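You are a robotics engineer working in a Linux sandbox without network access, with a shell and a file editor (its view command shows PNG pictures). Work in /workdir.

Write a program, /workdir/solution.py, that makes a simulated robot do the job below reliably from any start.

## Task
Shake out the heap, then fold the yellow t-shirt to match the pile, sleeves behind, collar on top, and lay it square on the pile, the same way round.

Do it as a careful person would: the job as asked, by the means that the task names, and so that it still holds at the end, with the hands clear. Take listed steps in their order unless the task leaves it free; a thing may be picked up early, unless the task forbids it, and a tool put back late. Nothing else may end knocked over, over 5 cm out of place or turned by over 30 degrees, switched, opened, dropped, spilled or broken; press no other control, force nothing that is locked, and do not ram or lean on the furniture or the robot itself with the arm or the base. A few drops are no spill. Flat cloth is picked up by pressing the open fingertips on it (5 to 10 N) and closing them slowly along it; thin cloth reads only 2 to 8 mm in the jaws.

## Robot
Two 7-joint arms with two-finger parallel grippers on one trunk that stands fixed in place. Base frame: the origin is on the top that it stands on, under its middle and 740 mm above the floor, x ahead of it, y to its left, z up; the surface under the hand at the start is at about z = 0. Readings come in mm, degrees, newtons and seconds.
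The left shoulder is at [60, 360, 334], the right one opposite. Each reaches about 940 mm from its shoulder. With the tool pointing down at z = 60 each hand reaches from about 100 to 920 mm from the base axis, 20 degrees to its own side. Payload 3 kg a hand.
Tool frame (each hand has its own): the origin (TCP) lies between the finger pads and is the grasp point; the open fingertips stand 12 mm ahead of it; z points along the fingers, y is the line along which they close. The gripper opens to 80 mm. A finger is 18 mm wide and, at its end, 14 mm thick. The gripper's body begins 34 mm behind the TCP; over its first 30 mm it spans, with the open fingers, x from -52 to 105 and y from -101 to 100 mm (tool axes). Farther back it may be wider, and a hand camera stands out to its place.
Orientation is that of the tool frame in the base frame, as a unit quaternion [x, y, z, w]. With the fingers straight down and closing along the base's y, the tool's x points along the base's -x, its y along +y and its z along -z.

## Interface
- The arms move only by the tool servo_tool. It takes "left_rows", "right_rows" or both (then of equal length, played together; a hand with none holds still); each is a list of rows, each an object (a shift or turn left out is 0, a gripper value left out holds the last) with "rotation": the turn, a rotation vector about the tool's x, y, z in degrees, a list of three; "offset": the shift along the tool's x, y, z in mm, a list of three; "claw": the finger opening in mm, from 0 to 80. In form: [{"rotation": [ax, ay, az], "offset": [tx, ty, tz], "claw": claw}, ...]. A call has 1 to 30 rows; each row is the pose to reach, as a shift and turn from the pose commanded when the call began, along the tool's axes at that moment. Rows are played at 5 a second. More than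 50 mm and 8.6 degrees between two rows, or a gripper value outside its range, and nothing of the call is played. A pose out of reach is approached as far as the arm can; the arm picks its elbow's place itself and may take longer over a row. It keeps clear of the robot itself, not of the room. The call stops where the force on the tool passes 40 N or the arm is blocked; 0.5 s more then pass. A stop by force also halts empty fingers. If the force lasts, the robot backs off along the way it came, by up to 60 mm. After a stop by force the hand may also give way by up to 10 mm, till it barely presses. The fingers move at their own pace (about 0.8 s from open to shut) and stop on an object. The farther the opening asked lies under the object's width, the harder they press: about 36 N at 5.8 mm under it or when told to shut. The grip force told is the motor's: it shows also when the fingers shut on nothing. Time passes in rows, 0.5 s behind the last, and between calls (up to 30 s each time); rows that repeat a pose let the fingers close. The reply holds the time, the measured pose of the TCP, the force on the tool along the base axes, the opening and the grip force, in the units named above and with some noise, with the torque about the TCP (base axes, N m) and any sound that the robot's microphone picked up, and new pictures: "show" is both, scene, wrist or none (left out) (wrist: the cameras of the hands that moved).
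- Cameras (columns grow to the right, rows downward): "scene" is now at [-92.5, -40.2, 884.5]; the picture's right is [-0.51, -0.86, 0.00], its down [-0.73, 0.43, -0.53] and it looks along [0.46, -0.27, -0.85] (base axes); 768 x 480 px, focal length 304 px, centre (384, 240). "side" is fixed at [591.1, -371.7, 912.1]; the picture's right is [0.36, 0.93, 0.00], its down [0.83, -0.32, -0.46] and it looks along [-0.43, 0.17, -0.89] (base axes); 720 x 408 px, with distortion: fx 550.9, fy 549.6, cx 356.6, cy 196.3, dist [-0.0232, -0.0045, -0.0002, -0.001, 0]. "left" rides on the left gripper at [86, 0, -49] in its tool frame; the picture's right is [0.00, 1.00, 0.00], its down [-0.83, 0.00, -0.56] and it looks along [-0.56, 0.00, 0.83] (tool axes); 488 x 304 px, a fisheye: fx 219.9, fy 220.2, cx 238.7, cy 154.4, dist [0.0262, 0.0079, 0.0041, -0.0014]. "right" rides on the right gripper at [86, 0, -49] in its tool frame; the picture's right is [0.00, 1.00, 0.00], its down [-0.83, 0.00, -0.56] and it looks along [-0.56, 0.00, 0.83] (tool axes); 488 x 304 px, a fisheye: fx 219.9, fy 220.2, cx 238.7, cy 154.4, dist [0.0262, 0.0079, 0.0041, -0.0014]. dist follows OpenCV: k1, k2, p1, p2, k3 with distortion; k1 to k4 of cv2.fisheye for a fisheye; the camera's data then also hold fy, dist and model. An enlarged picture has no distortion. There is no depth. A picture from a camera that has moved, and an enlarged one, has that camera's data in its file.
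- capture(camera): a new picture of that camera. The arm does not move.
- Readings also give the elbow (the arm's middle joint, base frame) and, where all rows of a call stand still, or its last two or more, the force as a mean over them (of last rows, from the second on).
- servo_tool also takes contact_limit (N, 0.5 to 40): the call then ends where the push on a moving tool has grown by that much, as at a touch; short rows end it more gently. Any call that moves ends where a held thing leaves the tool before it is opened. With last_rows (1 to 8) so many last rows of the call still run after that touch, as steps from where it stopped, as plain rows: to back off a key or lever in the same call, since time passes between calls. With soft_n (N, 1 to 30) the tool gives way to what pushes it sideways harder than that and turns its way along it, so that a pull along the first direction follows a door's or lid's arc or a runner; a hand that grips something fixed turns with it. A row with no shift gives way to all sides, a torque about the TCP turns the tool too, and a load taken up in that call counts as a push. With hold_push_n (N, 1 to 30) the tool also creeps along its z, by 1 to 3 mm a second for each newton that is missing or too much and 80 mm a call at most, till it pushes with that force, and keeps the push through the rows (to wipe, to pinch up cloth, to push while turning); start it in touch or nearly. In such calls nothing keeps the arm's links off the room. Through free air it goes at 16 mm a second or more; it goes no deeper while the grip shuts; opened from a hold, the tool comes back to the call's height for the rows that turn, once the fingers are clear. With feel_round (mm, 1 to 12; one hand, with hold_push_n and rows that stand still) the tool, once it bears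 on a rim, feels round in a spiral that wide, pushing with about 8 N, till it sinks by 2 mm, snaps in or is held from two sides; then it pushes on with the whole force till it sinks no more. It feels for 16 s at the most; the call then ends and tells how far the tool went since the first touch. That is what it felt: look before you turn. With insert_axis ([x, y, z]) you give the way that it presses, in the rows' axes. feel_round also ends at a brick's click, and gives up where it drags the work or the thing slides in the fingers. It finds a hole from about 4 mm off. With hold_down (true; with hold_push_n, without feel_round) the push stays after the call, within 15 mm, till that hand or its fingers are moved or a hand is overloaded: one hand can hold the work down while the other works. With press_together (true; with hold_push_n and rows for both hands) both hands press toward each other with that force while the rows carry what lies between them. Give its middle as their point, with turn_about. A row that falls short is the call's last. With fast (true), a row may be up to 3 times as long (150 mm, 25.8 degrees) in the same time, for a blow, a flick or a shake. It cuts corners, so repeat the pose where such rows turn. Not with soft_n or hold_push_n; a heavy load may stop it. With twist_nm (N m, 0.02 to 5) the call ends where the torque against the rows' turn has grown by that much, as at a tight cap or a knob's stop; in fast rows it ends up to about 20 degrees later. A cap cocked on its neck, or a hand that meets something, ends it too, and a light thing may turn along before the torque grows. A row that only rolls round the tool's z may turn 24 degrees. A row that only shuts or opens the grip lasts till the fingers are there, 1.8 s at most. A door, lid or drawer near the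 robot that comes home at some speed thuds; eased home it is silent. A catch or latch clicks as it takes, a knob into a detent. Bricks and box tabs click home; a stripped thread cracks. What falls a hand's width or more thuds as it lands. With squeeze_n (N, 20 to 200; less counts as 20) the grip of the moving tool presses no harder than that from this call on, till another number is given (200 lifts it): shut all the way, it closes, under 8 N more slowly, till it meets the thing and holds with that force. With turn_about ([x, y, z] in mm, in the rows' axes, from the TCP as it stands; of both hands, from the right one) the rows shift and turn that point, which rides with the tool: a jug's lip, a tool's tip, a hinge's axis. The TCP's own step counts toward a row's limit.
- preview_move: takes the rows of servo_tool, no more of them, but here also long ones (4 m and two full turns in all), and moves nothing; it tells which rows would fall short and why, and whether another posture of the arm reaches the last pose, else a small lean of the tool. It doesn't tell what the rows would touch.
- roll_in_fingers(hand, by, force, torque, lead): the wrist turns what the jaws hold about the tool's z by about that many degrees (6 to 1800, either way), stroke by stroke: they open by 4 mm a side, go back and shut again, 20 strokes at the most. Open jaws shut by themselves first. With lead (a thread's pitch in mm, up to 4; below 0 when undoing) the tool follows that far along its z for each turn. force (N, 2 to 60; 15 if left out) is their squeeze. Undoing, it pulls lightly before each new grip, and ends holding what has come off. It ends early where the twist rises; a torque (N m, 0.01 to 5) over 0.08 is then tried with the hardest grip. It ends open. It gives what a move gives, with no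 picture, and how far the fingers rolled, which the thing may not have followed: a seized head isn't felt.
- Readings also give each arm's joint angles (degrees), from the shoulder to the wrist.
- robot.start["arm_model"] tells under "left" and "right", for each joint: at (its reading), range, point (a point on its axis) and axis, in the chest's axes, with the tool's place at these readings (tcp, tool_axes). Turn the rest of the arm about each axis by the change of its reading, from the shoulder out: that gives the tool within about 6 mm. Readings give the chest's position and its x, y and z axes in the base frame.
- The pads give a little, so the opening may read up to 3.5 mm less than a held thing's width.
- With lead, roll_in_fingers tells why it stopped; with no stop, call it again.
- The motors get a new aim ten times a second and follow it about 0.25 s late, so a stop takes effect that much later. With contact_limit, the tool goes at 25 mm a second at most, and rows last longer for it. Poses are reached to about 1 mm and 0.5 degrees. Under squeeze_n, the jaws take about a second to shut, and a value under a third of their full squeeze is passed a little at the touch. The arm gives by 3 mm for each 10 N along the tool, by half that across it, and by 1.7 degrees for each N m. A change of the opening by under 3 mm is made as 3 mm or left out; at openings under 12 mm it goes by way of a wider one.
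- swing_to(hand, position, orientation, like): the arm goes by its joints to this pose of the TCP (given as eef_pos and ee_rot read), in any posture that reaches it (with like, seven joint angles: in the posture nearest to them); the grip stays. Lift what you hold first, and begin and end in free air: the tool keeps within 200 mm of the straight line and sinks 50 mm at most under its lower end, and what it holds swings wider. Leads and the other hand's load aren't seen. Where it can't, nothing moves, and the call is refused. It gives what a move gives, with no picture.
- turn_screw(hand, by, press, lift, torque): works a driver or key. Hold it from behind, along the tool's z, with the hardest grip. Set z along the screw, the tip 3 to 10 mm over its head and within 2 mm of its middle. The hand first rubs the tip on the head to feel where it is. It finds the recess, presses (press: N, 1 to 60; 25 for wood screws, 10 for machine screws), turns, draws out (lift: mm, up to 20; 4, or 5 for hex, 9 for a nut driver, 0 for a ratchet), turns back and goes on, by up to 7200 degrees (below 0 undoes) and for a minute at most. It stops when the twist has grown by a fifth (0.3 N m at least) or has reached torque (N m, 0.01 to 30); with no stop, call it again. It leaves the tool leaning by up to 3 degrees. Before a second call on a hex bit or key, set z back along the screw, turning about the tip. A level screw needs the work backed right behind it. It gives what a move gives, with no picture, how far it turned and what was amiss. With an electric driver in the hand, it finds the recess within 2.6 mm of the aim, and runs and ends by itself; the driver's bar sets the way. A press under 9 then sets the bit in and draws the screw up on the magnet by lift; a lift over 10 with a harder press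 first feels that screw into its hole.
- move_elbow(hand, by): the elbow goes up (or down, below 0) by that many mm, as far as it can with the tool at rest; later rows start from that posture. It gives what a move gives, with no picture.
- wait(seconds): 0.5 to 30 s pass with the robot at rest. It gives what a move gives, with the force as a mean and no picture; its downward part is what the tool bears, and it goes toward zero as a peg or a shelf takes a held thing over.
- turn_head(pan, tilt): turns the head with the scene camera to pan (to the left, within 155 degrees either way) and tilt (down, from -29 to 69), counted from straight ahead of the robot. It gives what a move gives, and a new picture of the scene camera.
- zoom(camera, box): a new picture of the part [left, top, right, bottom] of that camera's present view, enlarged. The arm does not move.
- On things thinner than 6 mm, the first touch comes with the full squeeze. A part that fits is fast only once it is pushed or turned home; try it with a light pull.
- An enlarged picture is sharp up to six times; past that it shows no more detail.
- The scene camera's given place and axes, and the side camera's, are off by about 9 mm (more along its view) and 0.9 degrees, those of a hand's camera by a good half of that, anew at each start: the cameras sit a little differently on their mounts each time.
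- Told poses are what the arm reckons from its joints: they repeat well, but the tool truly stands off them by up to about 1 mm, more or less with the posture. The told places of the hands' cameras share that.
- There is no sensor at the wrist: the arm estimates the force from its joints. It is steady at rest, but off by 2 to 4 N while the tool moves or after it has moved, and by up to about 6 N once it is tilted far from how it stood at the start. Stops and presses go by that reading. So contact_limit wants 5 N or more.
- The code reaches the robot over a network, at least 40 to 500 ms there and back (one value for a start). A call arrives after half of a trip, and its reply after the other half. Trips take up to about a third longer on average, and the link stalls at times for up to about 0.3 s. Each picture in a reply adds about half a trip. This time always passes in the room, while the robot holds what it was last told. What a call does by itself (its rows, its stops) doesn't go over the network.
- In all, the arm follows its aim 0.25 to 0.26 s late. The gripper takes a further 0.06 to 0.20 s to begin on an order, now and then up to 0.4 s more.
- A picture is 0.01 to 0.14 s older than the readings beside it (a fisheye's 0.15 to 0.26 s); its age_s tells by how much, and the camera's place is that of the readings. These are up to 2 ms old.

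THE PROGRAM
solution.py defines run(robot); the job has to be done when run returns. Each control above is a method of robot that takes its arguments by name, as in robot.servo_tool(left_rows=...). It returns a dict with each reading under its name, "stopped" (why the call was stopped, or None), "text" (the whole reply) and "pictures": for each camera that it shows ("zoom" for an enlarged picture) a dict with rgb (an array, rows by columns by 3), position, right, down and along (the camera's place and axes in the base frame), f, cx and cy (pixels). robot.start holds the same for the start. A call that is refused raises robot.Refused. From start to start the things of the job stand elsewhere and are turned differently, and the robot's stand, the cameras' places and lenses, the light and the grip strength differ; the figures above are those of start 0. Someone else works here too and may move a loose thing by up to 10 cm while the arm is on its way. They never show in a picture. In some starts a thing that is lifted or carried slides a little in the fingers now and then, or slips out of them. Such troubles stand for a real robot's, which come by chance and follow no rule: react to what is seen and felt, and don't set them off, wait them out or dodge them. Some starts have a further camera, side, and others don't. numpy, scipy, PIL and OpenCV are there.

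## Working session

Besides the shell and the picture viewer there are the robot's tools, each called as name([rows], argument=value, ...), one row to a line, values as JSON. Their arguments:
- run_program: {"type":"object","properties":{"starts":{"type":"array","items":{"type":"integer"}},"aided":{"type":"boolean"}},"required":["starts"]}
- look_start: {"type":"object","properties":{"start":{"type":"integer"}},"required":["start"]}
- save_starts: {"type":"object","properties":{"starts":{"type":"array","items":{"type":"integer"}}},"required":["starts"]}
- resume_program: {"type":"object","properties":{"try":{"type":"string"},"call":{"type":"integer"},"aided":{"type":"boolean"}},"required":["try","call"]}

Start 0 reads:
time_s: 0.0
left_eef_pos: [579.0, -15.6, 290.8]
left_ee_rot: [0.0, 1.0, 0.0, 0.0]
left_ft_force: [0.0, 0.0, 0.0]
left_torque: [0.0, 0.0, 0.0]
left_grip_width: 80.1
left_grasp_force: 0.2
left_joint angles: [31.8, 18.0, 4.6, 100.6, -1.6, 61.4, 36.9]
left_elbow: [205.9, 262.1, 608.9]
right_eef_pos: [375.6, -456.6, 288.6]
right_ee_rot: [0.0, 1.0, 0.0, 0.0]
right_ft_force: [0.0, 0.0, 0.0]
right_torque: [0.0, 0.0, 0.0]
right_grip_width: 80.1
right_grasp_force: 0.1
right_joint angles: [-21.6, -37.3, 4.7, 160.2, 3.3, 57.0, -19.7]
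right_elbow: [-55.0, -306.9, 635.0]
chest position: [0.0, -0.1, 334.1]
chest axes: [[1.0, 0.0, 0.0], [0.0, 1.0, 0.0], [0.0, 0.0, 1.0]]
head pan, tilt: [-30.8, 57.7]
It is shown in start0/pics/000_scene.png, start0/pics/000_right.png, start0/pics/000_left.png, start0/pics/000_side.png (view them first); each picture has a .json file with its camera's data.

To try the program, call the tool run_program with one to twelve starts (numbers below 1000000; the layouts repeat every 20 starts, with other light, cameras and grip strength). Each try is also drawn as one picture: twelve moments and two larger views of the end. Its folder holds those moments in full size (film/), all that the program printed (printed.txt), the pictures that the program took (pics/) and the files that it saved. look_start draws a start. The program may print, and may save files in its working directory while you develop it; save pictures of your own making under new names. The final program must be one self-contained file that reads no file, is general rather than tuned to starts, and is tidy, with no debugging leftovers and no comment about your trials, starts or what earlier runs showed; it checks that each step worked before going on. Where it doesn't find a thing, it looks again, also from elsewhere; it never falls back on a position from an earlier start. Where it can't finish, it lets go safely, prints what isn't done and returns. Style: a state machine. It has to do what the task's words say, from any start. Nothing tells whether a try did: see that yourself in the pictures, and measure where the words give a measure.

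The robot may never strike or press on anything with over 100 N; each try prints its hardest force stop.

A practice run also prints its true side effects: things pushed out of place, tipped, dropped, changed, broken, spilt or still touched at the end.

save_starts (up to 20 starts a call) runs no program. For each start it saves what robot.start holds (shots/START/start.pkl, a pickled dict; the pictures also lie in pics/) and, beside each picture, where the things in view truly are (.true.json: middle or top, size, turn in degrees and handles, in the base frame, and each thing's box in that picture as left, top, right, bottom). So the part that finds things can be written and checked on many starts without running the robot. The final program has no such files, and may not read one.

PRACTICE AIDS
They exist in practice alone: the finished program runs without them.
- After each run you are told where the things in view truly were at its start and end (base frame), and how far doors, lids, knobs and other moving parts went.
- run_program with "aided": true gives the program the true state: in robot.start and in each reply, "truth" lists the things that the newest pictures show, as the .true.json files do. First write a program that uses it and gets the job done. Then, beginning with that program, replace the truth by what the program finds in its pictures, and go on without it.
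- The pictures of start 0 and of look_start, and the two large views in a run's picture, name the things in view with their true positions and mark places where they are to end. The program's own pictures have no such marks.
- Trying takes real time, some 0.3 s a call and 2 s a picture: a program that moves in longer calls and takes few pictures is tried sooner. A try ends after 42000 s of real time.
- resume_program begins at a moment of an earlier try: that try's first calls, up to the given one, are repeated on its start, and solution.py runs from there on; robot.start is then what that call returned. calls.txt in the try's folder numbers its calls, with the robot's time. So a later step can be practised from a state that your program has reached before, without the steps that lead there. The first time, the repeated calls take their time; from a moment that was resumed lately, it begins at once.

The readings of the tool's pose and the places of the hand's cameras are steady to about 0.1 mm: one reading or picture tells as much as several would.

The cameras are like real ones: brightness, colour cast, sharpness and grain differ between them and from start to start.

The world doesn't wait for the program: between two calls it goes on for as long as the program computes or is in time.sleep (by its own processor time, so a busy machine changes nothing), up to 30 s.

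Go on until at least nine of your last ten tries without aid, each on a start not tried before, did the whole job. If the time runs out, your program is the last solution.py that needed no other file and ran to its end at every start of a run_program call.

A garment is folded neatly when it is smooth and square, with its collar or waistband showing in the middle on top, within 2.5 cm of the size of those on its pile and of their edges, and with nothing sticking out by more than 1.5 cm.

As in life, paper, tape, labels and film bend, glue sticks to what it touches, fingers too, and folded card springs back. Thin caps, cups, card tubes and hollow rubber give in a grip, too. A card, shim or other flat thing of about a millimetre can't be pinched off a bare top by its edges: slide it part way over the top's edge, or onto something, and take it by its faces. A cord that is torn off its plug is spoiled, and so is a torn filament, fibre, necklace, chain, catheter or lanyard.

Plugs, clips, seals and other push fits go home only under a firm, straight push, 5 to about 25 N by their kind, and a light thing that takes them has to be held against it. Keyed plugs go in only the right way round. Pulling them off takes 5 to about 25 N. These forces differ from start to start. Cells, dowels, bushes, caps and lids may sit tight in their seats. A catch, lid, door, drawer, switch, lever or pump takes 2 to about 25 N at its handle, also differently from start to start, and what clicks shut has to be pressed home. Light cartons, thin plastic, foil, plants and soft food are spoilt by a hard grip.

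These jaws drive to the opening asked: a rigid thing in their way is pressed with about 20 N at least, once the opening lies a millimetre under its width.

```bash
cd /workdir; ls -laR . | head -50; cat start0/pics/*.json; nproc; free -g; python3 -c "import cv2, scipy, numpy; print(cv2.__version__, scipy.__version__, numpy.__version__)"; pip list 2>/dev/null
```

```text
.:
total 16
drwxr-xr-x  4 agent agent 4096 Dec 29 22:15 .
drwxr-xr-x 22 root  root  4096 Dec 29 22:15 ..
drwxr-xr-x  2 agent agent 4096 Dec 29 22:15 pics
drwxr-xr-x  3 agent agent 4096 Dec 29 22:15 start0

./pics:
total 8
drwxr-xr-x 2 agent agent 4096 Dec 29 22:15 .
drwxr-xr-x 4 agent agent 4096 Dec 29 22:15 ..

./start0:
total 12
drwxr-xr-x 3 agent agent 4096 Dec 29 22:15 .
drwxr-xr-x 4 agent agent 4096 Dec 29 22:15 ..
drwxr-xr-x 2 agent agent 4096 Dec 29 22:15 pics

./start0/pics:
total 1396
drwxr-xr-x 2 agent agent   4096 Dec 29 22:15 .
drwxr-xr-x 3 agent agent   4096 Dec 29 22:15 ..
-rw-r--r-- 1 agent agent    270 Jan  1  1970 000_left.json
-rw-r--r-- 1 agent agent 173455 Jan  1  1970 000_left.png
-rw-r--r-- 1 agent agent    270 Jan  1  1970 000_right.json
-rw-r--r-- 1 agent agent 202082 Jan  1  1970 000_right.png
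-rw-r--r-- 1 agent agent    195 Jan  1  1970 000_scene.json
-rw-r--r-- 1 agent agent 597883 Jan  1  1970 000_scene.png
-rw-r--r-- 1 agent agent    273 Jan  1  1970 000_side.json
-rw-r--r-- 1 agent agent 424645 Jan  1  1970 000_side.png
{"position": [491.9, -15.5, 340.5], "right": [0.0007, 1.0, -0.0003], "down": [0.8272, -0.0005, 0.5618], "along": [0.5618, -0.0006, -0.8272], "f": 219.9, "cx": 238.7, "cy": 154.4, "fy": 220.2, "dist": [0.0262, 0.0079, 0.0041, -0.0014], "model": "fisheye", "age_s": 0.215}{"position": [288.8, -456.3, 337.7], "right": [0.0008, 1.0, -0.001], "down": [0.8266, -0.0001, 0.5627], "along": [0.5627, -0.0012, -0.8266], "f": 219.9, "cx": 238.7, "cy": 154.4, "fy": 220.2, "dist": [0.0262, 0.0079, 0.0041, -0.0014], "model": "fisheye", "age_s": 0.216}{"position": [-92.5, -40.2, 884.5], "right": [-0.5122, -0.8589, 0.0], "down": [-0.726, 0.4329, -0.5343], "along": [0.4589, -0.2736, -0.8453], "f": 303.5, "cx": 384.0, "cy": 240.0, "age_s": 0.026}{"position": [591.1, -371.7, 912.1], "right": [0.3615, 0.9324, 0.0], "down": [0.8288, -0.3214, -0.458], "along": [-0.427, 0.1656, -0.8889], "f": 550.9, "cx": 356.6, "cy": 196.3, "fy": 549.6, "dist": [-0.0232, -0.0045, -0.0002, -0.001, 0], "model": "radial", "age_s": 0.028}2
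               total        used        free      shared  buff/cache   available
Mem:               3           0           3           0           0           3
Swap:              0           0           0
4.12.0 1.16.1 2.3.5
```

View /workdir/start0/pics/000_scene.png

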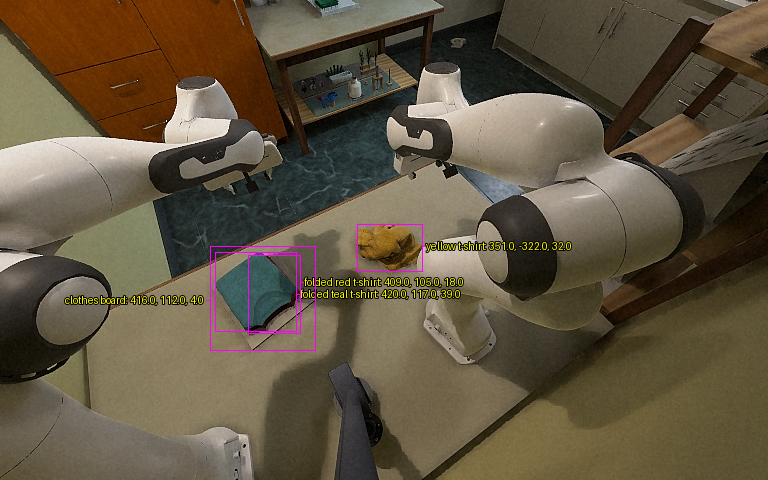

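View /workdir/start0/pics/000_right.png

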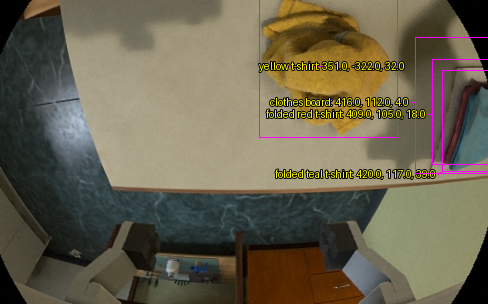

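View /workdir/start0/pics/000_left.png

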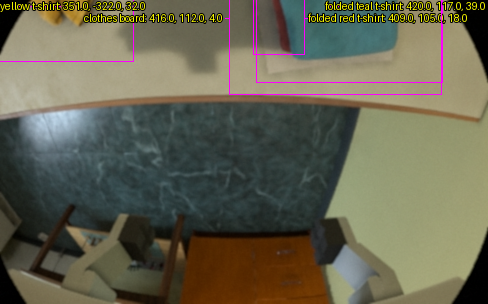

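View /workdir/start0/pics/000_side.png

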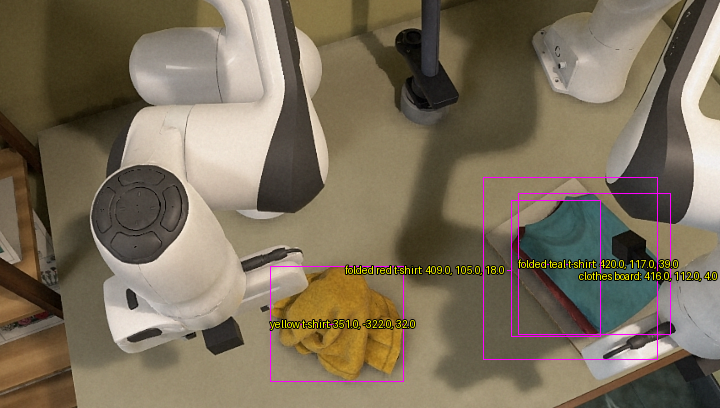

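save_starts(starts=[0,1,2,3,4,5,6,7,8,9,10,11,12,13,14,15,16,17,18,19])

```text
shots/0: start.pkl, pics/000_scene.true.json, pics/000_right.true.json, pics/000_left.true.json, pics/000_side.true.json
shots/1: start.pkl, pics/000_scene.true.json, pics/000_right.true.json, pics/000_left.true.json, pics/000_side.true.json
shots/2: start.pkl, pics/000_scene.true.json, pics/000_right.true.json, pics/000_left.true.json, pics/000_side.true.json
shots/3: start.pkl, pics/000_scene.true.json, pics/000_right.true.json, pics/000_left.true.json, pics/000_side.true.json
shots/4: start.pkl, pics/000_scene.true.json, pics/000_right.true.json, pics/000_left.true.json, pics/000_side.true.json
shots/5: start.pkl, pics/000_scene.true.json, pics/000_right.true.json, pics/000_left.true.json, pics/000_side.true.json
shots/6: start.pkl, pics/000_scene.true.json, pics/000_right.true.json, pics/000_left.true.json, pics/000_side.true.json
shots/7: start.pkl, pics/000_scene.true.json, pics/000_right.true.json, pics/000_left.true.json, pics/000_side.true.json
shots/8: start.pkl, pics/000_scene.true.json, pics/000_right.true.json, pics/000_left.true.json, pics/000_side.true.json
shots/9: start.pkl, pics/000_scene.true.json, pics/000_right.true.json, pics/000_left.true.json, pics/000_side.true.json
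shots/10: start.pkl, pics/000_scene.true.json, pics/000_right.true.json, pics/000_left.true.json, pics/000_side.true.json
shots/11: start.pkl, pics/000_scene.true.json, pics/000_right.true.json, pics/000_left.true.json, pics/000_side.true.json
shots/12: start.pkl, pics/000_scene.true.json, pics/000_right.true.json, pics/000_left.true.json, pics/000_side.true.json
shots/13: start.pkl, pics/000_scene.true.json, pics/000_right.true.json, pics/000_left.true.json, pics/000_side.true.json
shots/14: start.pkl, pics/000_scene.true.json, pics/000_right.true.json, pics/000_left.true.json, pics/000_side.true.json
shots/15: start.pkl, pics/000_scene.true.json, pics/000_right.true.json, pics/000_left.true.json, pics/000_side.true.json
shots/16: start.pkl, pics/000_scene.true.json, pics/000_right.true.json, pics/000_left.true.json, pics/000_side.true.json
shots/17: start.pkl, pics/000_scene.true.json, pics/000_right.true.json, pics/000_left.true.json, pics/000_side.true.json
shots/18: start.pkl, pics/000_scene.true.json, pics/000_right.true.json, pics/000_left.true.json, pics/000_side.true.json
shots/19: start.pkl, pics/000_scene.true.json, pics/000_right.true.json, pics/000_left.true.json, pics/000_side.true.json
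```

```bash
cd /workdir; ls -R shots/0 shots/1; cat shots/0/pics/000_scene.true.json; echo; python3 -c "
import pickle,numpy as np
d=pickle.load(open('shots/0/start.pkl','rb'))
for k,v in d.items():
    if k=='pictures':
        for c,p in v.items(): print(c,{a:(b.shape if a=='rgb' else b) for a,b in p.items()})
    else: print(k,repr(v))
"
```

```text
shots/0:
pics
start.pkl

shots/0/pics:
000_left.json
000_left.png
000_left.true.json
000_right.json
000_right.png
000_right.true.json
000_scene.json
000_scene.png
000_scene.true.json
000_side.json
000_side.png
000_side.true.json

shots/1:
pics
start.pkl

shots/1/pics:
000_left.json
000_left.png
000_left.true.json
000_right.json
000_right.png
000_right.true.json
000_scene.json
000_scene.png
000_scene.true.json
000_side.json
000_side.png
000_side.true.json
{"time_s": 0.0, "things": [{"name": "yellow t-shirt", "centre": [351.0, -322.0, 32.0], "corners": [[468.0, -274.0, 8.0], [395.0, -223.0, 2.0], [251.0, -393.0, 4.0], [300.0, -423.0, 4.0]], "top_z": 111.0, "own_corners": [[355.0, -401.0, 1.0], [347.0, -329.0, 1.0], [449.0, -273.0, 1.0], [274.0, -377.0, 1.0]], "lies_open": 0.21, "neck": [373.0, -238.0, 5.0], "box": [357, 224, 422, 271]}, {"name": "folded teal t-shirt", "centre": [420.0, 117.0, 39.0], "size": [189.0, 229.0, 21.0], "yaw": 103.0, "tilt": 0, "foot_top_z": [29.0, 50.0], "box": [215, 252, 296, 331]}, {"name": "folded red t-shirt", "centre": [409.0, 105.0, 18.0], "size": [189.0, 229.0, 21.0], "yaw": 100.0, "tilt": 0, "foot_top_z": [6.0, 30.0], "box": [248, 255, 300, 333]}, {"name": "clothes board", "centre": [416.0, 112.0, 4.0], "size": [220.0, 270.0, 8.0], "yaw": 102.0, "tilt": 0, "foot_top_z": [0.0, 8.0], "box": [210, 246, 315, 350]}]}
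stopped None
text 'time_s: 0.0\nleft_eef_pos: [579.0, -15.6, 290.8]\nleft_ee_rot: [0.0, 1.0, 0.0, 0.0]\nleft_ft_force: [0.0, 0.0, 0.0]\nleft_torque: [0.0, 0.0, 0.0]\nleft_grip_width: 80.1\nleft_grasp_force: 0.2\nleft_joint angles: [31.8, 18.0, 4.6, 100.6, -1.6, 61.4, 36.9]\nleft_elbow: [205.9, 262.1, 608.9]\nright_eef_pos: [375.6, -456.6, 288.6]\nright_ee_rot: [0.0, 1.0, 0.0, 0.0]\nright_ft_force: [0.0, 0.0, 0.0]\nright_torque: [0.0, 0.0, 0.0]\nright_grip_width: 80.1\nright_grasp_force: 0.1\nright_joint angles: [-21.6, -37.3, 4.7, 160.2, 3.3, 57.0, -19.7]\nright_elbow: [-55.0, -306.9, 635.0]\nchest position: [0.0, -0.1, 334.1]\nchest axes: [[1.0, 0.0, 0.0], [0.0, 1.0, 0.0], [0.0, 0.0, 1.0]]\nhead pan, tilt: [-30.8, 57.7]'
time_s 0.0
left_eef_pos [579.0, -15.6, 290.8]
left_ee_rot [0.0, 1.0, 0.0, 0.0]
left_ft_force [0.0, 0.0, 0.0]
left_torque [0.0, 0.0, 0.0]
left_grip_width 80.1
left_grasp_force 0.2
left_joint angles [31.8, 18.0, 4.6, 100.6, -1.6, 61.4, 36.9]
left_elbow [205.9, 262.1, 608.9]
right_eef_pos [375.6, -456.6, 288.6]
right_ee_rot [0.0, 1.0, 0.0, 0.0]
right_ft_force [0.0, 0.0, 0.0]
right_torque [0.0, 0.0, 0.0]
right_grip_width 80.1
right_grasp_force 0.1
right_joint angles [-21.6, -37.3, 4.7, 160.2, 3.3, 57.0, -19.7]
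right_elbow [-55.0, -306.9, 635.0]
chest position [0.0, -0.1, 334.1]
chest axes [[1.0, 0.0, 0.0], [0.0, 1.0, 0.0], [0.0, 0.0, 1.0]]
head pan, tilt [-30.8, 57.7]
scene {'position': array([-92.5, -40.2, 884.5]), 'right': array([-0.5122, -0.8589,  0.    ]), 'down': array([-0.726 ,  0.4329, -0.5343]), 'along': array([ 0.4589, -0.2736, -0.8453]), 'f': 303.5, 'cx': 384.0, 'cy': 240.0, 'age_s': 0.026, 'rgb': (480, 768, 3)}
right {'position': array([ 288.8, -456.3,  337.7]), 'right': array([ 8.e-04,  1.e+00, -1.e-03]), 'down': array([ 8.266e-01, -1.000e-04,  5.627e-01]), 'along': array([ 0.5627, -0.0012, -0.8266]), 'f': 219.9, 'cx': 238.7, 'cy': 154.4, 'fy': 220.2, 'dist': array([ 0.0262,  0.0079,  0.0041, -0.0014]), 'model': 'fisheye', 'age_s': 0.216, 'rgb': (304, 488, 3)}
left {'position': array([491.9, -15.5, 340.5]), 'right': array([ 7.e-04,  1.e+00, -3.e-04]), 'down': array([ 8.272e-01, -5.000e-04,  5.618e-01]), 'along': array([ 5.618e-01, -6.000e-04, -8.272e-01]), 'f': 219.9, 'cx': 238.7, 'cy': 154.4, 'fy': 220.2, 'dist': array([ 0.0262,  0.0079,  0.0041, -0.0014]), 'model': 'fisheye', 'age_s': 0.215, 'rgb': (304, 488, 3)}
side {'position': array([ 591.1, -371.7,  912.1]), 'right': array([0.3615, 0.9324, 0.    ]), 'down': array([ 0.8288, -0.3214, -0.458 ]), 'along': array([-0.427 ,  0.1656, -0.8889]), 'f': 550.9, 'cx': 356.6, 'cy': 196.3, 'fy': 549.6, 'dist': array([-0.0232, -0.0045, -0.0002, -0.001 ,  0.    ]), 'model': 'radial', 'age_s': 0.028, 'rgb': (408, 720, 3)}
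arm_model {'left': {'at': [31.76, 18.02, 4.63, 100.62, -1.64, 61.42, 36.95], 'range': [[-164.0, 164.0], [-99.0, 99.0], [-164.0, 164.0], [6.0, 174.0], [-164.0, 164.0], [-33.0, 179.0], [-209.0, 119.0]], 'point': [[60.0, 360.0, 0.0], [60.0, 360.0, 0.0], [143.1, 308.5, 300.5], [206.1, 261.7, 275.1], [508.5, 37.2, 163.8], [508.5, 37.2, 163.8], [578.9, -15.7, 56.8]], 'axis': [[0.0, 0.0, -1.0], [0.5264, 0.8502, 0.0], [-0.2631, 0.1629, -0.9509], [0.5899, 0.8071, -0.025], [-0.7018, 0.5278, 0.4785], [0.6011, 0.7992, 0.0001], [0.0, -0.0001, 1.0]], 'slides': [False, False, False, False, False, False, False], 'tcp': [578.9, -15.7, -43.2], 'tool_axes': [[-1.0, 0.0, 0.0], [0.0, 1.0, 0.0001], [0.0, 0.0001, -1.0]]}, 'right': {'at': [-21.6, -37.3, 4.65, 160.18, 3.34, 57.02, -19.71], 'range': [[-164.0, 164.0], [-99.0, 99.0], [-164.0, 164.0], [6.0, 174.0], [-164.0, 164.0], [-33.0, 179.0], [-209.0, 119.0]], 'point': [[60.0, -360.0, 0.0], [60.0, -360.0, 0.0], [-118.0, -289.5, 251.4], [-54.8, -307.4, 301.2], [292.4, -426.7, 161.6], [292.4, -426.7, 161.6], [375.4, -456.4, 54.7]], 'axis': [[0.0, 0.0, 1.0], [0.3681, 0.9298, 0.0], [-0.5634, 0.223, 0.7955], [0.3069, 0.9505, -0.0491], [0.7901, -0.2832, -0.5436], [0.3373, 0.9414, -0.0002], [0.0009, -0.0006, -1.0]], 'slides': [False, False, False, False, False, False, False], 'tcp': [375.5, -456.5, -45.3], 'tool_axes': [[-1.0, 0.0001, -0.0009], [0.0001, 1.0, -0.0006], [0.0009, -0.0006, -1.0]]}}
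```

```bash
cd /workdir; python3 -c "
import pickle,numpy as np,json,cv2
ims=[]
for s in range(20):
    d=pickle.load(open(f'shots/{s}/start.pkl','rb'))
    print(s,d['left_eef_pos'],d['right_eef_pos'],d['head pan, tilt'],d['pictures']['scene']['position'],d['pictures']['scene']['f'],d['pictures']['scene']['rgb'].shape,list(d['pictures']), d['arm_model']['left']['point'][0], d['chest position'])
    t=json.load(open(f'shots/{s}/pics/000_scene.true.json'))
    for th in t['things']:
        print('    ',{k:v for k,v in th.items() if k not in('box','corners','own_corners','tilt')})
    ims.append(cv2.resize(d['pictures']['scene']['rgb'],(576,360)))
for k in range(2):
    sub=ims[k*10:k*10+10]+[ims[0]*0]*2
    cv2.imwrite(f'pics/all{k}.png',np.vstack([np.hstack(sub[i*3:i*3+3]) for i in range(4)])[:,:,::-1])
"
```

```text
0 [579.0, -15.6, 290.8] [375.6, -456.6, 288.6] [-30.8, 57.7] [-92.5 -40.2 884.5] 303.5 (480, 768, 3) ['scene', 'right', 'left', 'side'] [60.0, 360.0, 0.0] [0.0, -0.1, 334.1]
     {'name': 'yellow t-shirt', 'centre': [351.0, -322.0, 32.0], 'top_z': 111.0, 'lies_open': 0.21, 'neck': [373.0, -238.0, 5.0]}
     {'name': 'folded teal t-shirt', 'centre': [420.0, 117.0, 39.0], 'size': [189.0, 229.0, 21.0], 'yaw': 103.0, 'foot_top_z': [29.0, 50.0]}
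     {'name': 'folded red t-shirt', 'centre': [409.0, 105.0, 18.0], 'size': [189.0, 229.0, 21.0], 'yaw': 100.0, 'foot_top_z': [6.0, 30.0]}
     {'name': 'clothes board', 'centre': [416.0, 112.0, 4.0], 'size': [220.0, 270.0, 8.0], 'yaw': 102.0, 'foot_top_z': [0.0, 8.0]}
1 [607.3, -13.8, 306.7] [362.6, -498.8, 308.0] [-25.1, 57.9] [-91.3 -32.1 888.3] 353.4 (480, 768, 3) ['scene', 'right', 'left', 'side'] [60.0, 360.0, 0.0] [0.1, -0.1, 333.9]
     {'name': 'yellow t-shirt', 'centre': [373.0, -325.0, 35.0], 'top_z': 117.0, 'lies_open': 0.18, 'neck': [343.0, -324.0, 56.0]}
     {'name': 'folded teal t-shirt', 'centre': [393.0, 162.0, 39.0], 'size': [189.0, 229.0, 21.0], 'yaw': 91.0, 'foot_top_z': [29.0, 50.0]}
     {'name': 'folded red t-shirt', 'centre': [383.0, 158.0, 18.0], 'size': [189.0, 229.0, 21.0], 'yaw': 88.0, 'foot_top_z': [6.0, 30.0]}
     {'name': 'clothes board', 'centre': [388.0, 158.0, 4.0], 'size': [220.0, 270.0, 8.0], 'yaw': 90.0, 'foot_top_z': [0.0, 8.0]}
2 [540.3, -29.4, 264.2] [384.8, -477.5, 350.1] [-38.6, 59.8] [-102.7  -45.6  885.7] 335.0 (480, 768, 3) ['scene', 'right', 'left', 'side'] [60.0, 360.0, 0.0] [-0.1, -0.1, 334.0]
     {'name': 'yellow t-shirt', 'centre': [351.0, -322.0, 32.0], 'top_z': 111.0, 'lies_open': 0.21, 'neck': [373.0, -238.0, 5.0]}
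     {'name': 'folded teal t-shirt', 'centre': [369.0, 38.0, 39.0], 'size': [189.0, 229.0, 21.0], 'yaw': 76.0, 'foot_top_z': [29.0, 50.0]}
     {'name': 'folded red t-shirt', 'centre': [359.0, 38.0, 18.0], 'size': [189.0, 229.0, 21.0], 'yaw': 73.0, 'foot_top_z': [6.0, 30.0]}
     {'name': 'clothes board', 'centre': [363.0, 35.0, 4.0], 'size': [220.0, 270.0, 8.0], 'yaw': 75.0, 'foot_top_z': [0.0, 8.0]}
3 [538.3, -58.4, 357.7] [336.0, -478.9, 365.7] [-49.4, 65.2] [-115.   -52.7  871.8] 320.0 (480, 768, 3) ['scene', 'right', 'left', 'side'] [60.0, 360.0, 0.0] [-0.1, 0.2, 334.0]
     {'name': 'yellow t-shirt', 'centre': [369.0, -328.0, 32.0], 'top_z': 111.0, 'lies_open': 0.2, 'neck': [347.0, -412.0, 5.0]}
     {'name': 'folded teal t-shirt', 'centre': [422.0, 75.0, 39.0], 'size': [189.0, 229.0, 21.0], 'yaw': 68.0, 'foot_top_z': [29.0, 50.0]}
     {'name': 'folded red t-shirt', 'centre': [413.0, 71.0, 18.0], 'size': [189.0, 229.0, 21.0], 'yaw': 65.0, 'foot_top_z': [6.0, 30.0]}
     {'name': 'clothes board', 'centre': [415.0, 73.0, 4.0], 'size': [220.0, 270.0, 8.0], 'yaw': 66.0, 'foot_top_z': [0.0, 8.0]}
4 [475.1, -95.4, 363.7] [336.7, -418.8, 330.0] [-36.5, 58.2] [-99.3 -44.9 887.8] 392.7 (480, 768, 3) ['scene', 'right', 'left', 'side'] [60.0, 360.0, 0.0] [0.2, -0.0, 334.0]
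     {'name': 'yellow t-shirt', 'centre': [373.0, -325.0, 35.0], 'top_z': 117.0, 'lies_open': 0.18, 'neck': [343.0, -324.0, 56.0]}
     {'name': 'folded teal t-shirt', 'centre': [409.0, 111.0, 39.0], 'size': [189.0, 229.0, 21.0], 'yaw': 99.0, 'foot_top_z': [29.0, 50.0]}
     {'name': 'folded red t-shirt', 'centre': [397.0, 100.0, 18.0], 'size': [189.0, 229.0, 21.0], 'yaw': 96.0, 'foot_top_z': [6.0, 30.0]}
     {'name': 'clothes board', 'centre': [404.0, 106.0, 4.0], 'size': [220.0, 270.0, 8.0], 'yaw': 97.0, 'foot_top_z': [0.0, 8.0]}
5 [485.5, -11.1, 328.9] [421.1, -521.7, 372.2] [-28.3, 56.1] [-91.3 -37.  890.6] 361.5 (480, 768, 3) ['scene', 'right', 'left', 'side'] [60.0, 360.0, 0.0] [-0.1, -0.1, 334.2]
     {'name': 'yellow t-shirt', 'centre': [351.0, -322.0, 32.0], 'top_z': 111.0, 'lies_open': 0.21, 'neck': [373.0, -238.0, 5.0]}
     {'name': 'folded teal t-shirt', 'centre': [373.0, 139.0, 39.0], 'size': [189.0, 229.0, 21.0], 'yaw': 112.0, 'foot_top_z': [29.0, 50.0]}
     {'name': 'folded red t-shirt', 'centre': [365.0, 131.0, 18.0], 'size': [189.0, 229.0, 21.0], 'yaw': 109.0, 'foot_top_z': [6.0, 30.0]}
     {'name': 'clothes board', 'centre': [370.0, 133.0, 4.0], 'size': [220.0, 270.0, 8.0], 'yaw': 111.0, 'foot_top_z': [0.0, 8.0]}
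6 [571.5, -71.0, 294.7] [354.3, -521.7, 337.8] [-34.8, 58.1] [-98.  -43.1 888. ] 298.1 (480, 768, 3) ['scene', 'right', 'left', 'side'] [60.0, 360.0, 0.0] [0.2, -0.1, 334.1]
     {'name': 'yellow t-shirt', 'centre': [347.0, -325.0, 35.0], 'top_z': 117.0, 'lies_open': 0.18, 'neck': [377.0, -326.0, 56.0]}
     {'name': 'folded teal t-shirt', 'centre': [417.0, 143.0, 39.0], 'size': [189.0, 229.0, 21.0], 'yaw': 109.0, 'foot_top_z': [29.0, 50.0]}
     {'name': 'folded red t-shirt', 'centre': [409.0, 133.0, 18.0], 'size': [189.0, 229.0, 21.0], 'yaw': 107.0, 'foot_top_z': [6.0, 30.0]}
     {'name': 'clothes board', 'centre': [414.0, 137.0, 4.0], 'size': [220.0, 270.0, 8.0], 'yaw': 108.0, 'foot_top_z': [0.0, 8.0]}
7 [645.4, -7.2, 284.9] [310.1, -452.2, 354.8] [-29.3, 57.5] [-93.4 -37.3 888.8] 386.7 (480, 768, 3) ['scene', 'right', 'left', 'side'] [60.0, 360.0, 0.0] [-0.1, -0.0, 333.9]
     {'name': 'yellow t-shirt', 'centre': [347.0, -325.0, 35.0], 'top_z': 117.0, 'lies_open': 0.18, 'neck': [377.0, -326.0, 56.0]}
     {'name': 'folded teal t-shirt', 'centre': [383.0, 138.0, 39.0], 'size': [189.0, 229.0, 21.0], 'yaw': 114.0, 'foot_top_z': [29.0, 50.0]}
     {'name': 'folded red t-shirt', 'centre': [376.0, 131.0, 18.0], 'size': [189.0, 229.0, 21.0], 'yaw': 111.0, 'foot_top_z': [6.0, 30.0]}
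     {'name': 'clothes board', 'centre': [381.0, 132.0, 4.0], 'size': [220.0, 270.0, 8.0], 'yaw': 112.0, 'foot_top_z': [0.0, 8.0]}
8 [555.9, -43.5, 300.6] [384.9, -583.3, 275.2] [-34.7, 58.6] [-98.4 -42.7 887.3] 354.1 (480, 768, 3) ['scene', 'right', 'left', 'side'] [60.0, 360.0, 0.0] [-0.0, 0.1, 333.9]
     {'name': 'yellow t-shirt', 'centre': [369.0, -328.0, 32.0], 'top_z': 111.0, 'lies_open': 0.2, 'neck': [347.0, -412.0, 5.0]}
     {'name': 'folded teal t-shirt', 'centre': [444.0, 94.0, 39.0], 'size': [189.0, 229.0, 21.0], 'yaw': 87.0, 'foot_top_z': [29.0, 50.0]}
     {'name': 'folded red t-shirt', 'centre': [434.0, 94.0, 18.0], 'size': [189.0, 229.0, 21.0], 'yaw': 84.0, 'foot_top_z': [6.0, 30.0]}
     {'name': 'clothes board', 'centre': [438.0, 89.0, 4.0], 'size': [220.0, 270.0, 8.0], 'yaw': 86.0, 'foot_top_z': [0.0, 8.0]}
9 [484.7, -17.1, 319.8] [435.1, -532.8, 366.1] [-23.5, 58.1] [-90.8 -30.1 887.9] 318.1 (480, 768, 3) ['scene', 'right', 'left', 'side'] [60.0, 360.0, 0.0] [0.0, -0.0, 333.9]
     {'name': 'yellow t-shirt', 'centre': [347.0, -325.0, 35.0], 'top_z': 117.0, 'lies_open': 0.18, 'neck': [377.0, -326.0, 56.0]}
     {'name': 'folded teal t-shirt', 'centre': [370.0, 58.0, 39.0], 'size': [189.0, 229.0, 21.0], 'yaw': 60.0, 'foot_top_z': [29.0, 50.0]}
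     {'name': 'folded red t-shirt', 'centre': [361.0, 55.0, 18.0], 'size': [189.0, 229.0, 21.0], 'yaw': 57.0, 'foot_top_z': [6.0, 30.0]}
     {'name': 'clothes board', 'centre': [363.0, 57.0, 4.0], 'size': [220.0, 270.0, 8.0], 'yaw': 59.0, 'foot_top_z': [0.0, 8.0]}
10 [554.9, -99.8, 338.4] [376.2, -510.9, 366.7] [-30.2, 57.2] [-93.7 -38.6 889.2] 353.9 (480, 768, 3) ['scene', 'right', 'left', 'side'] [60.0, 360.0, 0.0] [-0.1, -0.1, 334.1]
     {'name': 'yellow t-shirt', 'centre': [369.0, -328.0, 32.0], 'top_z': 111.0, 'lies_open': 0.2, 'neck': [347.0, -412.0, 5.0]}
     {'name': 'folded teal t-shirt', 'centre': [433.0, 101.0, 39.0], 'size': [189.0, 229.0, 21.0], 'yaw': 78.0, 'foot_top_z': [29.0, 50.0]}
     {'name': 'folded red t-shirt', 'centre': [423.0, 102.0, 18.0], 'size': [189.0, 229.0, 21.0], 'yaw': 75.0, 'foot_top_z': [6.0, 30.0]}
     {'name': 'clothes board', 'centre': [427.0, 98.0, 4.0], 'size': [220.0, 270.0, 8.0], 'yaw': 76.0, 'foot_top_z': [0.0, 8.0]}
11 [555.0, -73.2, 284.2] [461.1, -484.0, 310.8] [-21.2, 58.1] [-89.5 -27.3 888. ] 295.2 (480, 768, 3) ['scene', 'right', 'left', 'side'] [60.0, 360.0, 0.0] [0.0, 0.0, 334.1]
     {'name': 'yellow t-shirt', 'centre': [369.0, -328.0, 32.0], 'top_z': 111.0, 'lies_open': 0.2, 'neck': [347.0, -412.0, 5.0]}
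     {'name': 'folded teal t-shirt', 'centre': [423.0, 61.0, 39.0], 'size': [189.0, 229.0, 21.0], 'yaw': 93.0, 'foot_top_z': [29.0, 50.0]}
     {'name': 'folded red t-shirt', 'centre': [412.0, 56.0, 18.0], 'size': [189.0, 229.0, 21.0], 'yaw': 90.0, 'foot_top_z': [6.0, 30.0]}
     {'name': 'clothes board', 'centre': [418.0, 56.0, 4.0], 'size': [220.0, 270.0, 8.0], 'yaw': 91.0, 'foot_top_z': [0.0, 8.0]}
12 [603.6, -56.9, 312.6] [398.7, -421.5, 371.1] [-28.3, 57.3] [-92.6 -36.3 889. ] 353.0 (480, 768, 3) ['scene', 'right', 'left', 'side'] [60.0, 360.0, 0.0] [0.1, -0.1, 334.0]
     {'name': 'yellow t-shirt', 'centre': [373.0, -325.0, 35.0], 'top_z': 117.0, 'lies_open': 0.18, 'neck': [343.0, -324.0, 56.0]}
     {'name': 'folded teal t-shirt', 'centre': [444.0, 58.0, 39.0], 'size': [189.0, 229.0, 21.0], 'yaw': 79.0, 'foot_top_z': [29.0, 50.0]}
     {'name': 'folded red t-shirt', 'centre': [434.0, 60.0, 18.0], 'size': [189.0, 229.0, 21.0], 'yaw': 76.0, 'foot_top_z': [6.0, 30.0]}
     {'name': 'clothes board', 'centre': [438.0, 55.0, 4.0], 'size': [220.0, 270.0, 8.0], 'yaw': 77.0, 'foot_top_z': [0.0, 8.0]}
13 [484.8, -19.9, 335.7] [381.9, -480.5, 308.5] [-49.1, 58.5] [-110.9  -56.7  887.4] 378.7 (480, 768, 3) ['scene', 'right', 'left', 'side'] [60.0, 360.0, 0.0] [0.0, -0.0, 333.9]
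     {'name': 'yellow t-shirt', 'centre': [347.0, -325.0, 35.0], 'top_z': 117.0, 'lies_open': 0.18, 'neck': [377.0, -326.0, 56.0]}
     {'name': 'folded teal t-shirt', 'centre': [423.0, 80.0, 39.0], 'size': [189.0, 229.0, 21.0], 'yaw': 79.0, 'foot_top_z': [29.0, 50.0]}
     {'name': 'folded red t-shirt', 'centre': [413.0, 82.0, 18.0], 'size': [189.0, 229.0, 21.0], 'yaw': 77.0, 'foot_top_z': [6.0, 30.0]}
     {'name': 'clothes board', 'centre': [417.0, 76.0, 4.0], 'size': [220.0, 270.0, 8.0], 'yaw': 78.0, 'foot_top_z': [0.0, 8.0]}
14 [594.7, -19.2, 332.4] [356.9, -459.3, 342.7] [-24.7, 58.6] [-91.9 -31.3 887.4] 291.6 (480, 768, 3) ['scene', 'right', 'left', 'side'] [60.0, 360.0, 0.0] [-0.0, 0.1, 333.9]
     {'name': 'yellow t-shirt', 'centre': [373.0, -325.0, 35.0], 'top_z': 117.0, 'lies_open': 0.18, 'neck': [343.0, -324.0, 56.0]}
     {'name': 'folded teal t-shirt', 'centre': [432.0, 44.0, 39.0], 'size': [189.0, 229.0, 21.0], 'yaw': 103.0, 'foot_top_z': [29.0, 50.0]}
     {'name': 'folded red t-shirt', 'centre': [421.0, 32.0, 18.0], 'size': [189.0, 229.0, 21.0], 'yaw': 100.0, 'foot_top_z': [6.0, 30.0]}
     {'name': 'clothes board', 'centre': [427.0, 39.0, 4.0], 'size': [220.0, 270.0, 8.0], 'yaw': 102.0, 'foot_top_z': [0.0, 8.0]}
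15 [609.8, -15.5, 367.0] [320.4, -498.8, 353.9] [-26.6, 58.3] [-92.6 -33.7 887.7] 362.5 (480, 768, 3) ['scene', 'right', 'left', 'side'] [60.0, 360.0, 0.0] [-0.1, 0.0, 334.0]
     {'name': 'yellow t-shirt', 'centre': [351.0, -322.0, 32.0], 'top_z': 111.0, 'lies_open': 0.21, 'neck': [373.0, -238.0, 5.0]}
     {'name': 'folded teal t-shirt', 'centre': [436.0, 98.0, 39.0], 'size': [189.0, 229.0, 21.0], 'yaw': 96.0, 'foot_top_z': [29.0, 50.0]}
     {'name': 'folded red t-shirt', 'centre': [425.0, 89.0, 18.0], 'size': [189.0, 229.0, 21.0], 'yaw': 94.0, 'foot_top_z': [6.0, 30.0]}
     {'name': 'clothes board', 'centre': [432.0, 93.0, 4.0], 'size': [220.0, 270.0, 8.0], 'yaw': 95.0, 'foot_top_z': [0.0, 8.0]}
16 [615.4, -48.2, 307.8] [398.3, -491.9, 357.3] [-39.3, 58.8] [-102.2  -47.2  887. ] 343.5 (480, 768, 3) ['scene', 'right', 'left', 'side'] [60.0, 360.0, 0.0] [-0.1, 0.1, 334.0]
     {'name': 'yellow t-shirt', 'centre': [373.0, -325.0, 35.0], 'top_z': 117.0, 'lies_open': 0.18, 'neck': [343.0, -324.0, 56.0]}
     {'name': 'folded teal t-shirt', 'centre': [366.0, 169.0, 39.0], 'size': [189.0, 229.0, 21.0], 'yaw': 110.0, 'foot_top_z': [29.0, 50.0]}
     {'name': 'folded red t-shirt', 'centre': [357.0, 159.0, 18.0], 'size': [189.0, 229.0, 21.0], 'yaw': 107.0, 'foot_top_z': [6.0, 30.0]}
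     {'name': 'clothes board', 'centre': [363.0, 163.0, 4.0], 'size': [220.0, 270.0, 8.0], 'yaw': 108.0, 'foot_top_z': [0.0, 8.0]}
17 [553.2, -18.7, 303.9] [413.1, -434.8, 362.2] [-44.8, 57.0] [-105.4  -54.2  889.4] 306.3 (480, 768, 3) ['scene', 'right', 'left', 'side'] [60.0, 360.0, 0.0] [0.2, 0.1, 334.1]
     {'name': 'yellow t-shirt', 'centre': [351.0, -322.0, 32.0], 'top_z': 111.0, 'lies_open': 0.21, 'neck': [373.0, -238.0, 5.0]}
     {'name': 'folded teal t-shirt', 'centre': [405.0, 60.0, 39.0], 'size': [189.0, 229.0, 21.0], 'yaw': 88.0, 'foot_top_z': [29.0, 50.0]}
     {'name': 'folded red t-shirt', 'centre': [395.0, 59.0, 18.0], 'size': [189.0, 229.0, 21.0], 'yaw': 85.0, 'foot_top_z': [6.0, 30.0]}
     {'name': 'clothes board', 'centre': [399.0, 55.0, 4.0], 'size': [220.0, 270.0, 8.0], 'yaw': 86.0, 'foot_top_z': [0.0, 8.0]}
18 [479.2, -76.2, 375.2] [431.2, -496.9, 355.0] [-40.1, 52.3] [-96.8 -53.2 895.9] 305.0 (480, 768, 3) ['scene', 'right', 'left', 'side'] [60.0, 360.0, 0.0] [-0.1, 0.1, 334.0]
     {'name': 'yellow t-shirt', 'centre': [373.0, -325.0, 35.0], 'top_z': 117.0, 'lies_open': 0.18, 'neck': [343.0, -325.0, 56.0]}
     {'name': 'folded teal t-shirt', 'centre': [416.0, 126.0, 39.0], 'size': [189.0, 229.0, 21.0], 'yaw': 106.0, 'foot_top_z': [29.0, 50.0]}
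     {'name': 'folded red t-shirt', 'centre': [406.0, 115.0, 18.0], 'size': [189.0, 229.0, 21.0], 'yaw': 104.0, 'foot_top_z': [6.0, 30.0]}
     {'name': 'clothes board', 'centre': [412.0, 120.0, 4.0], 'size': [220.0, 270.0, 8.0], 'yaw': 105.0, 'foot_top_z': [0.0, 8.0]}
19 [593.7, -15.1, 351.0] [358.2, -466.4, 289.9] [-43.5, 61.5] [-108.5  -48.8  883.5] 372.4 (480, 768, 3) ['scene', 'right', 'left', 'side'] [60.0, 360.0, 0.0] [0.1, -0.2, 334.1]
     {'name': 'yellow t-shirt', 'centre': [373.0, -325.0, 35.0], 'top_z': 117.0, 'lies_open': 0.18, 'neck': [343.0, -324.0, 56.0]}
     {'name': 'folded teal t-shirt', 'centre': [420.0, 82.0, 39.0], 'size': [189.0, 229.0, 21.0], 'yaw': 83.0, 'foot_top_z': [29.0, 50.0]}
     {'name': 'folded red t-shirt', 'centre': [410.0, 86.0, 18.0], 'size': [189.0, 229.0, 21.0], 'yaw': 81.0, 'foot_top_z': [6.0, 30.0]}
     {'name': 'clothes board', 'centre': [414.0, 78.0, 4.0], 'size': [220.0, 270.0, 8.0], 'yaw': 82.0, 'foot_top_z': [0.0, 8.0]}
```

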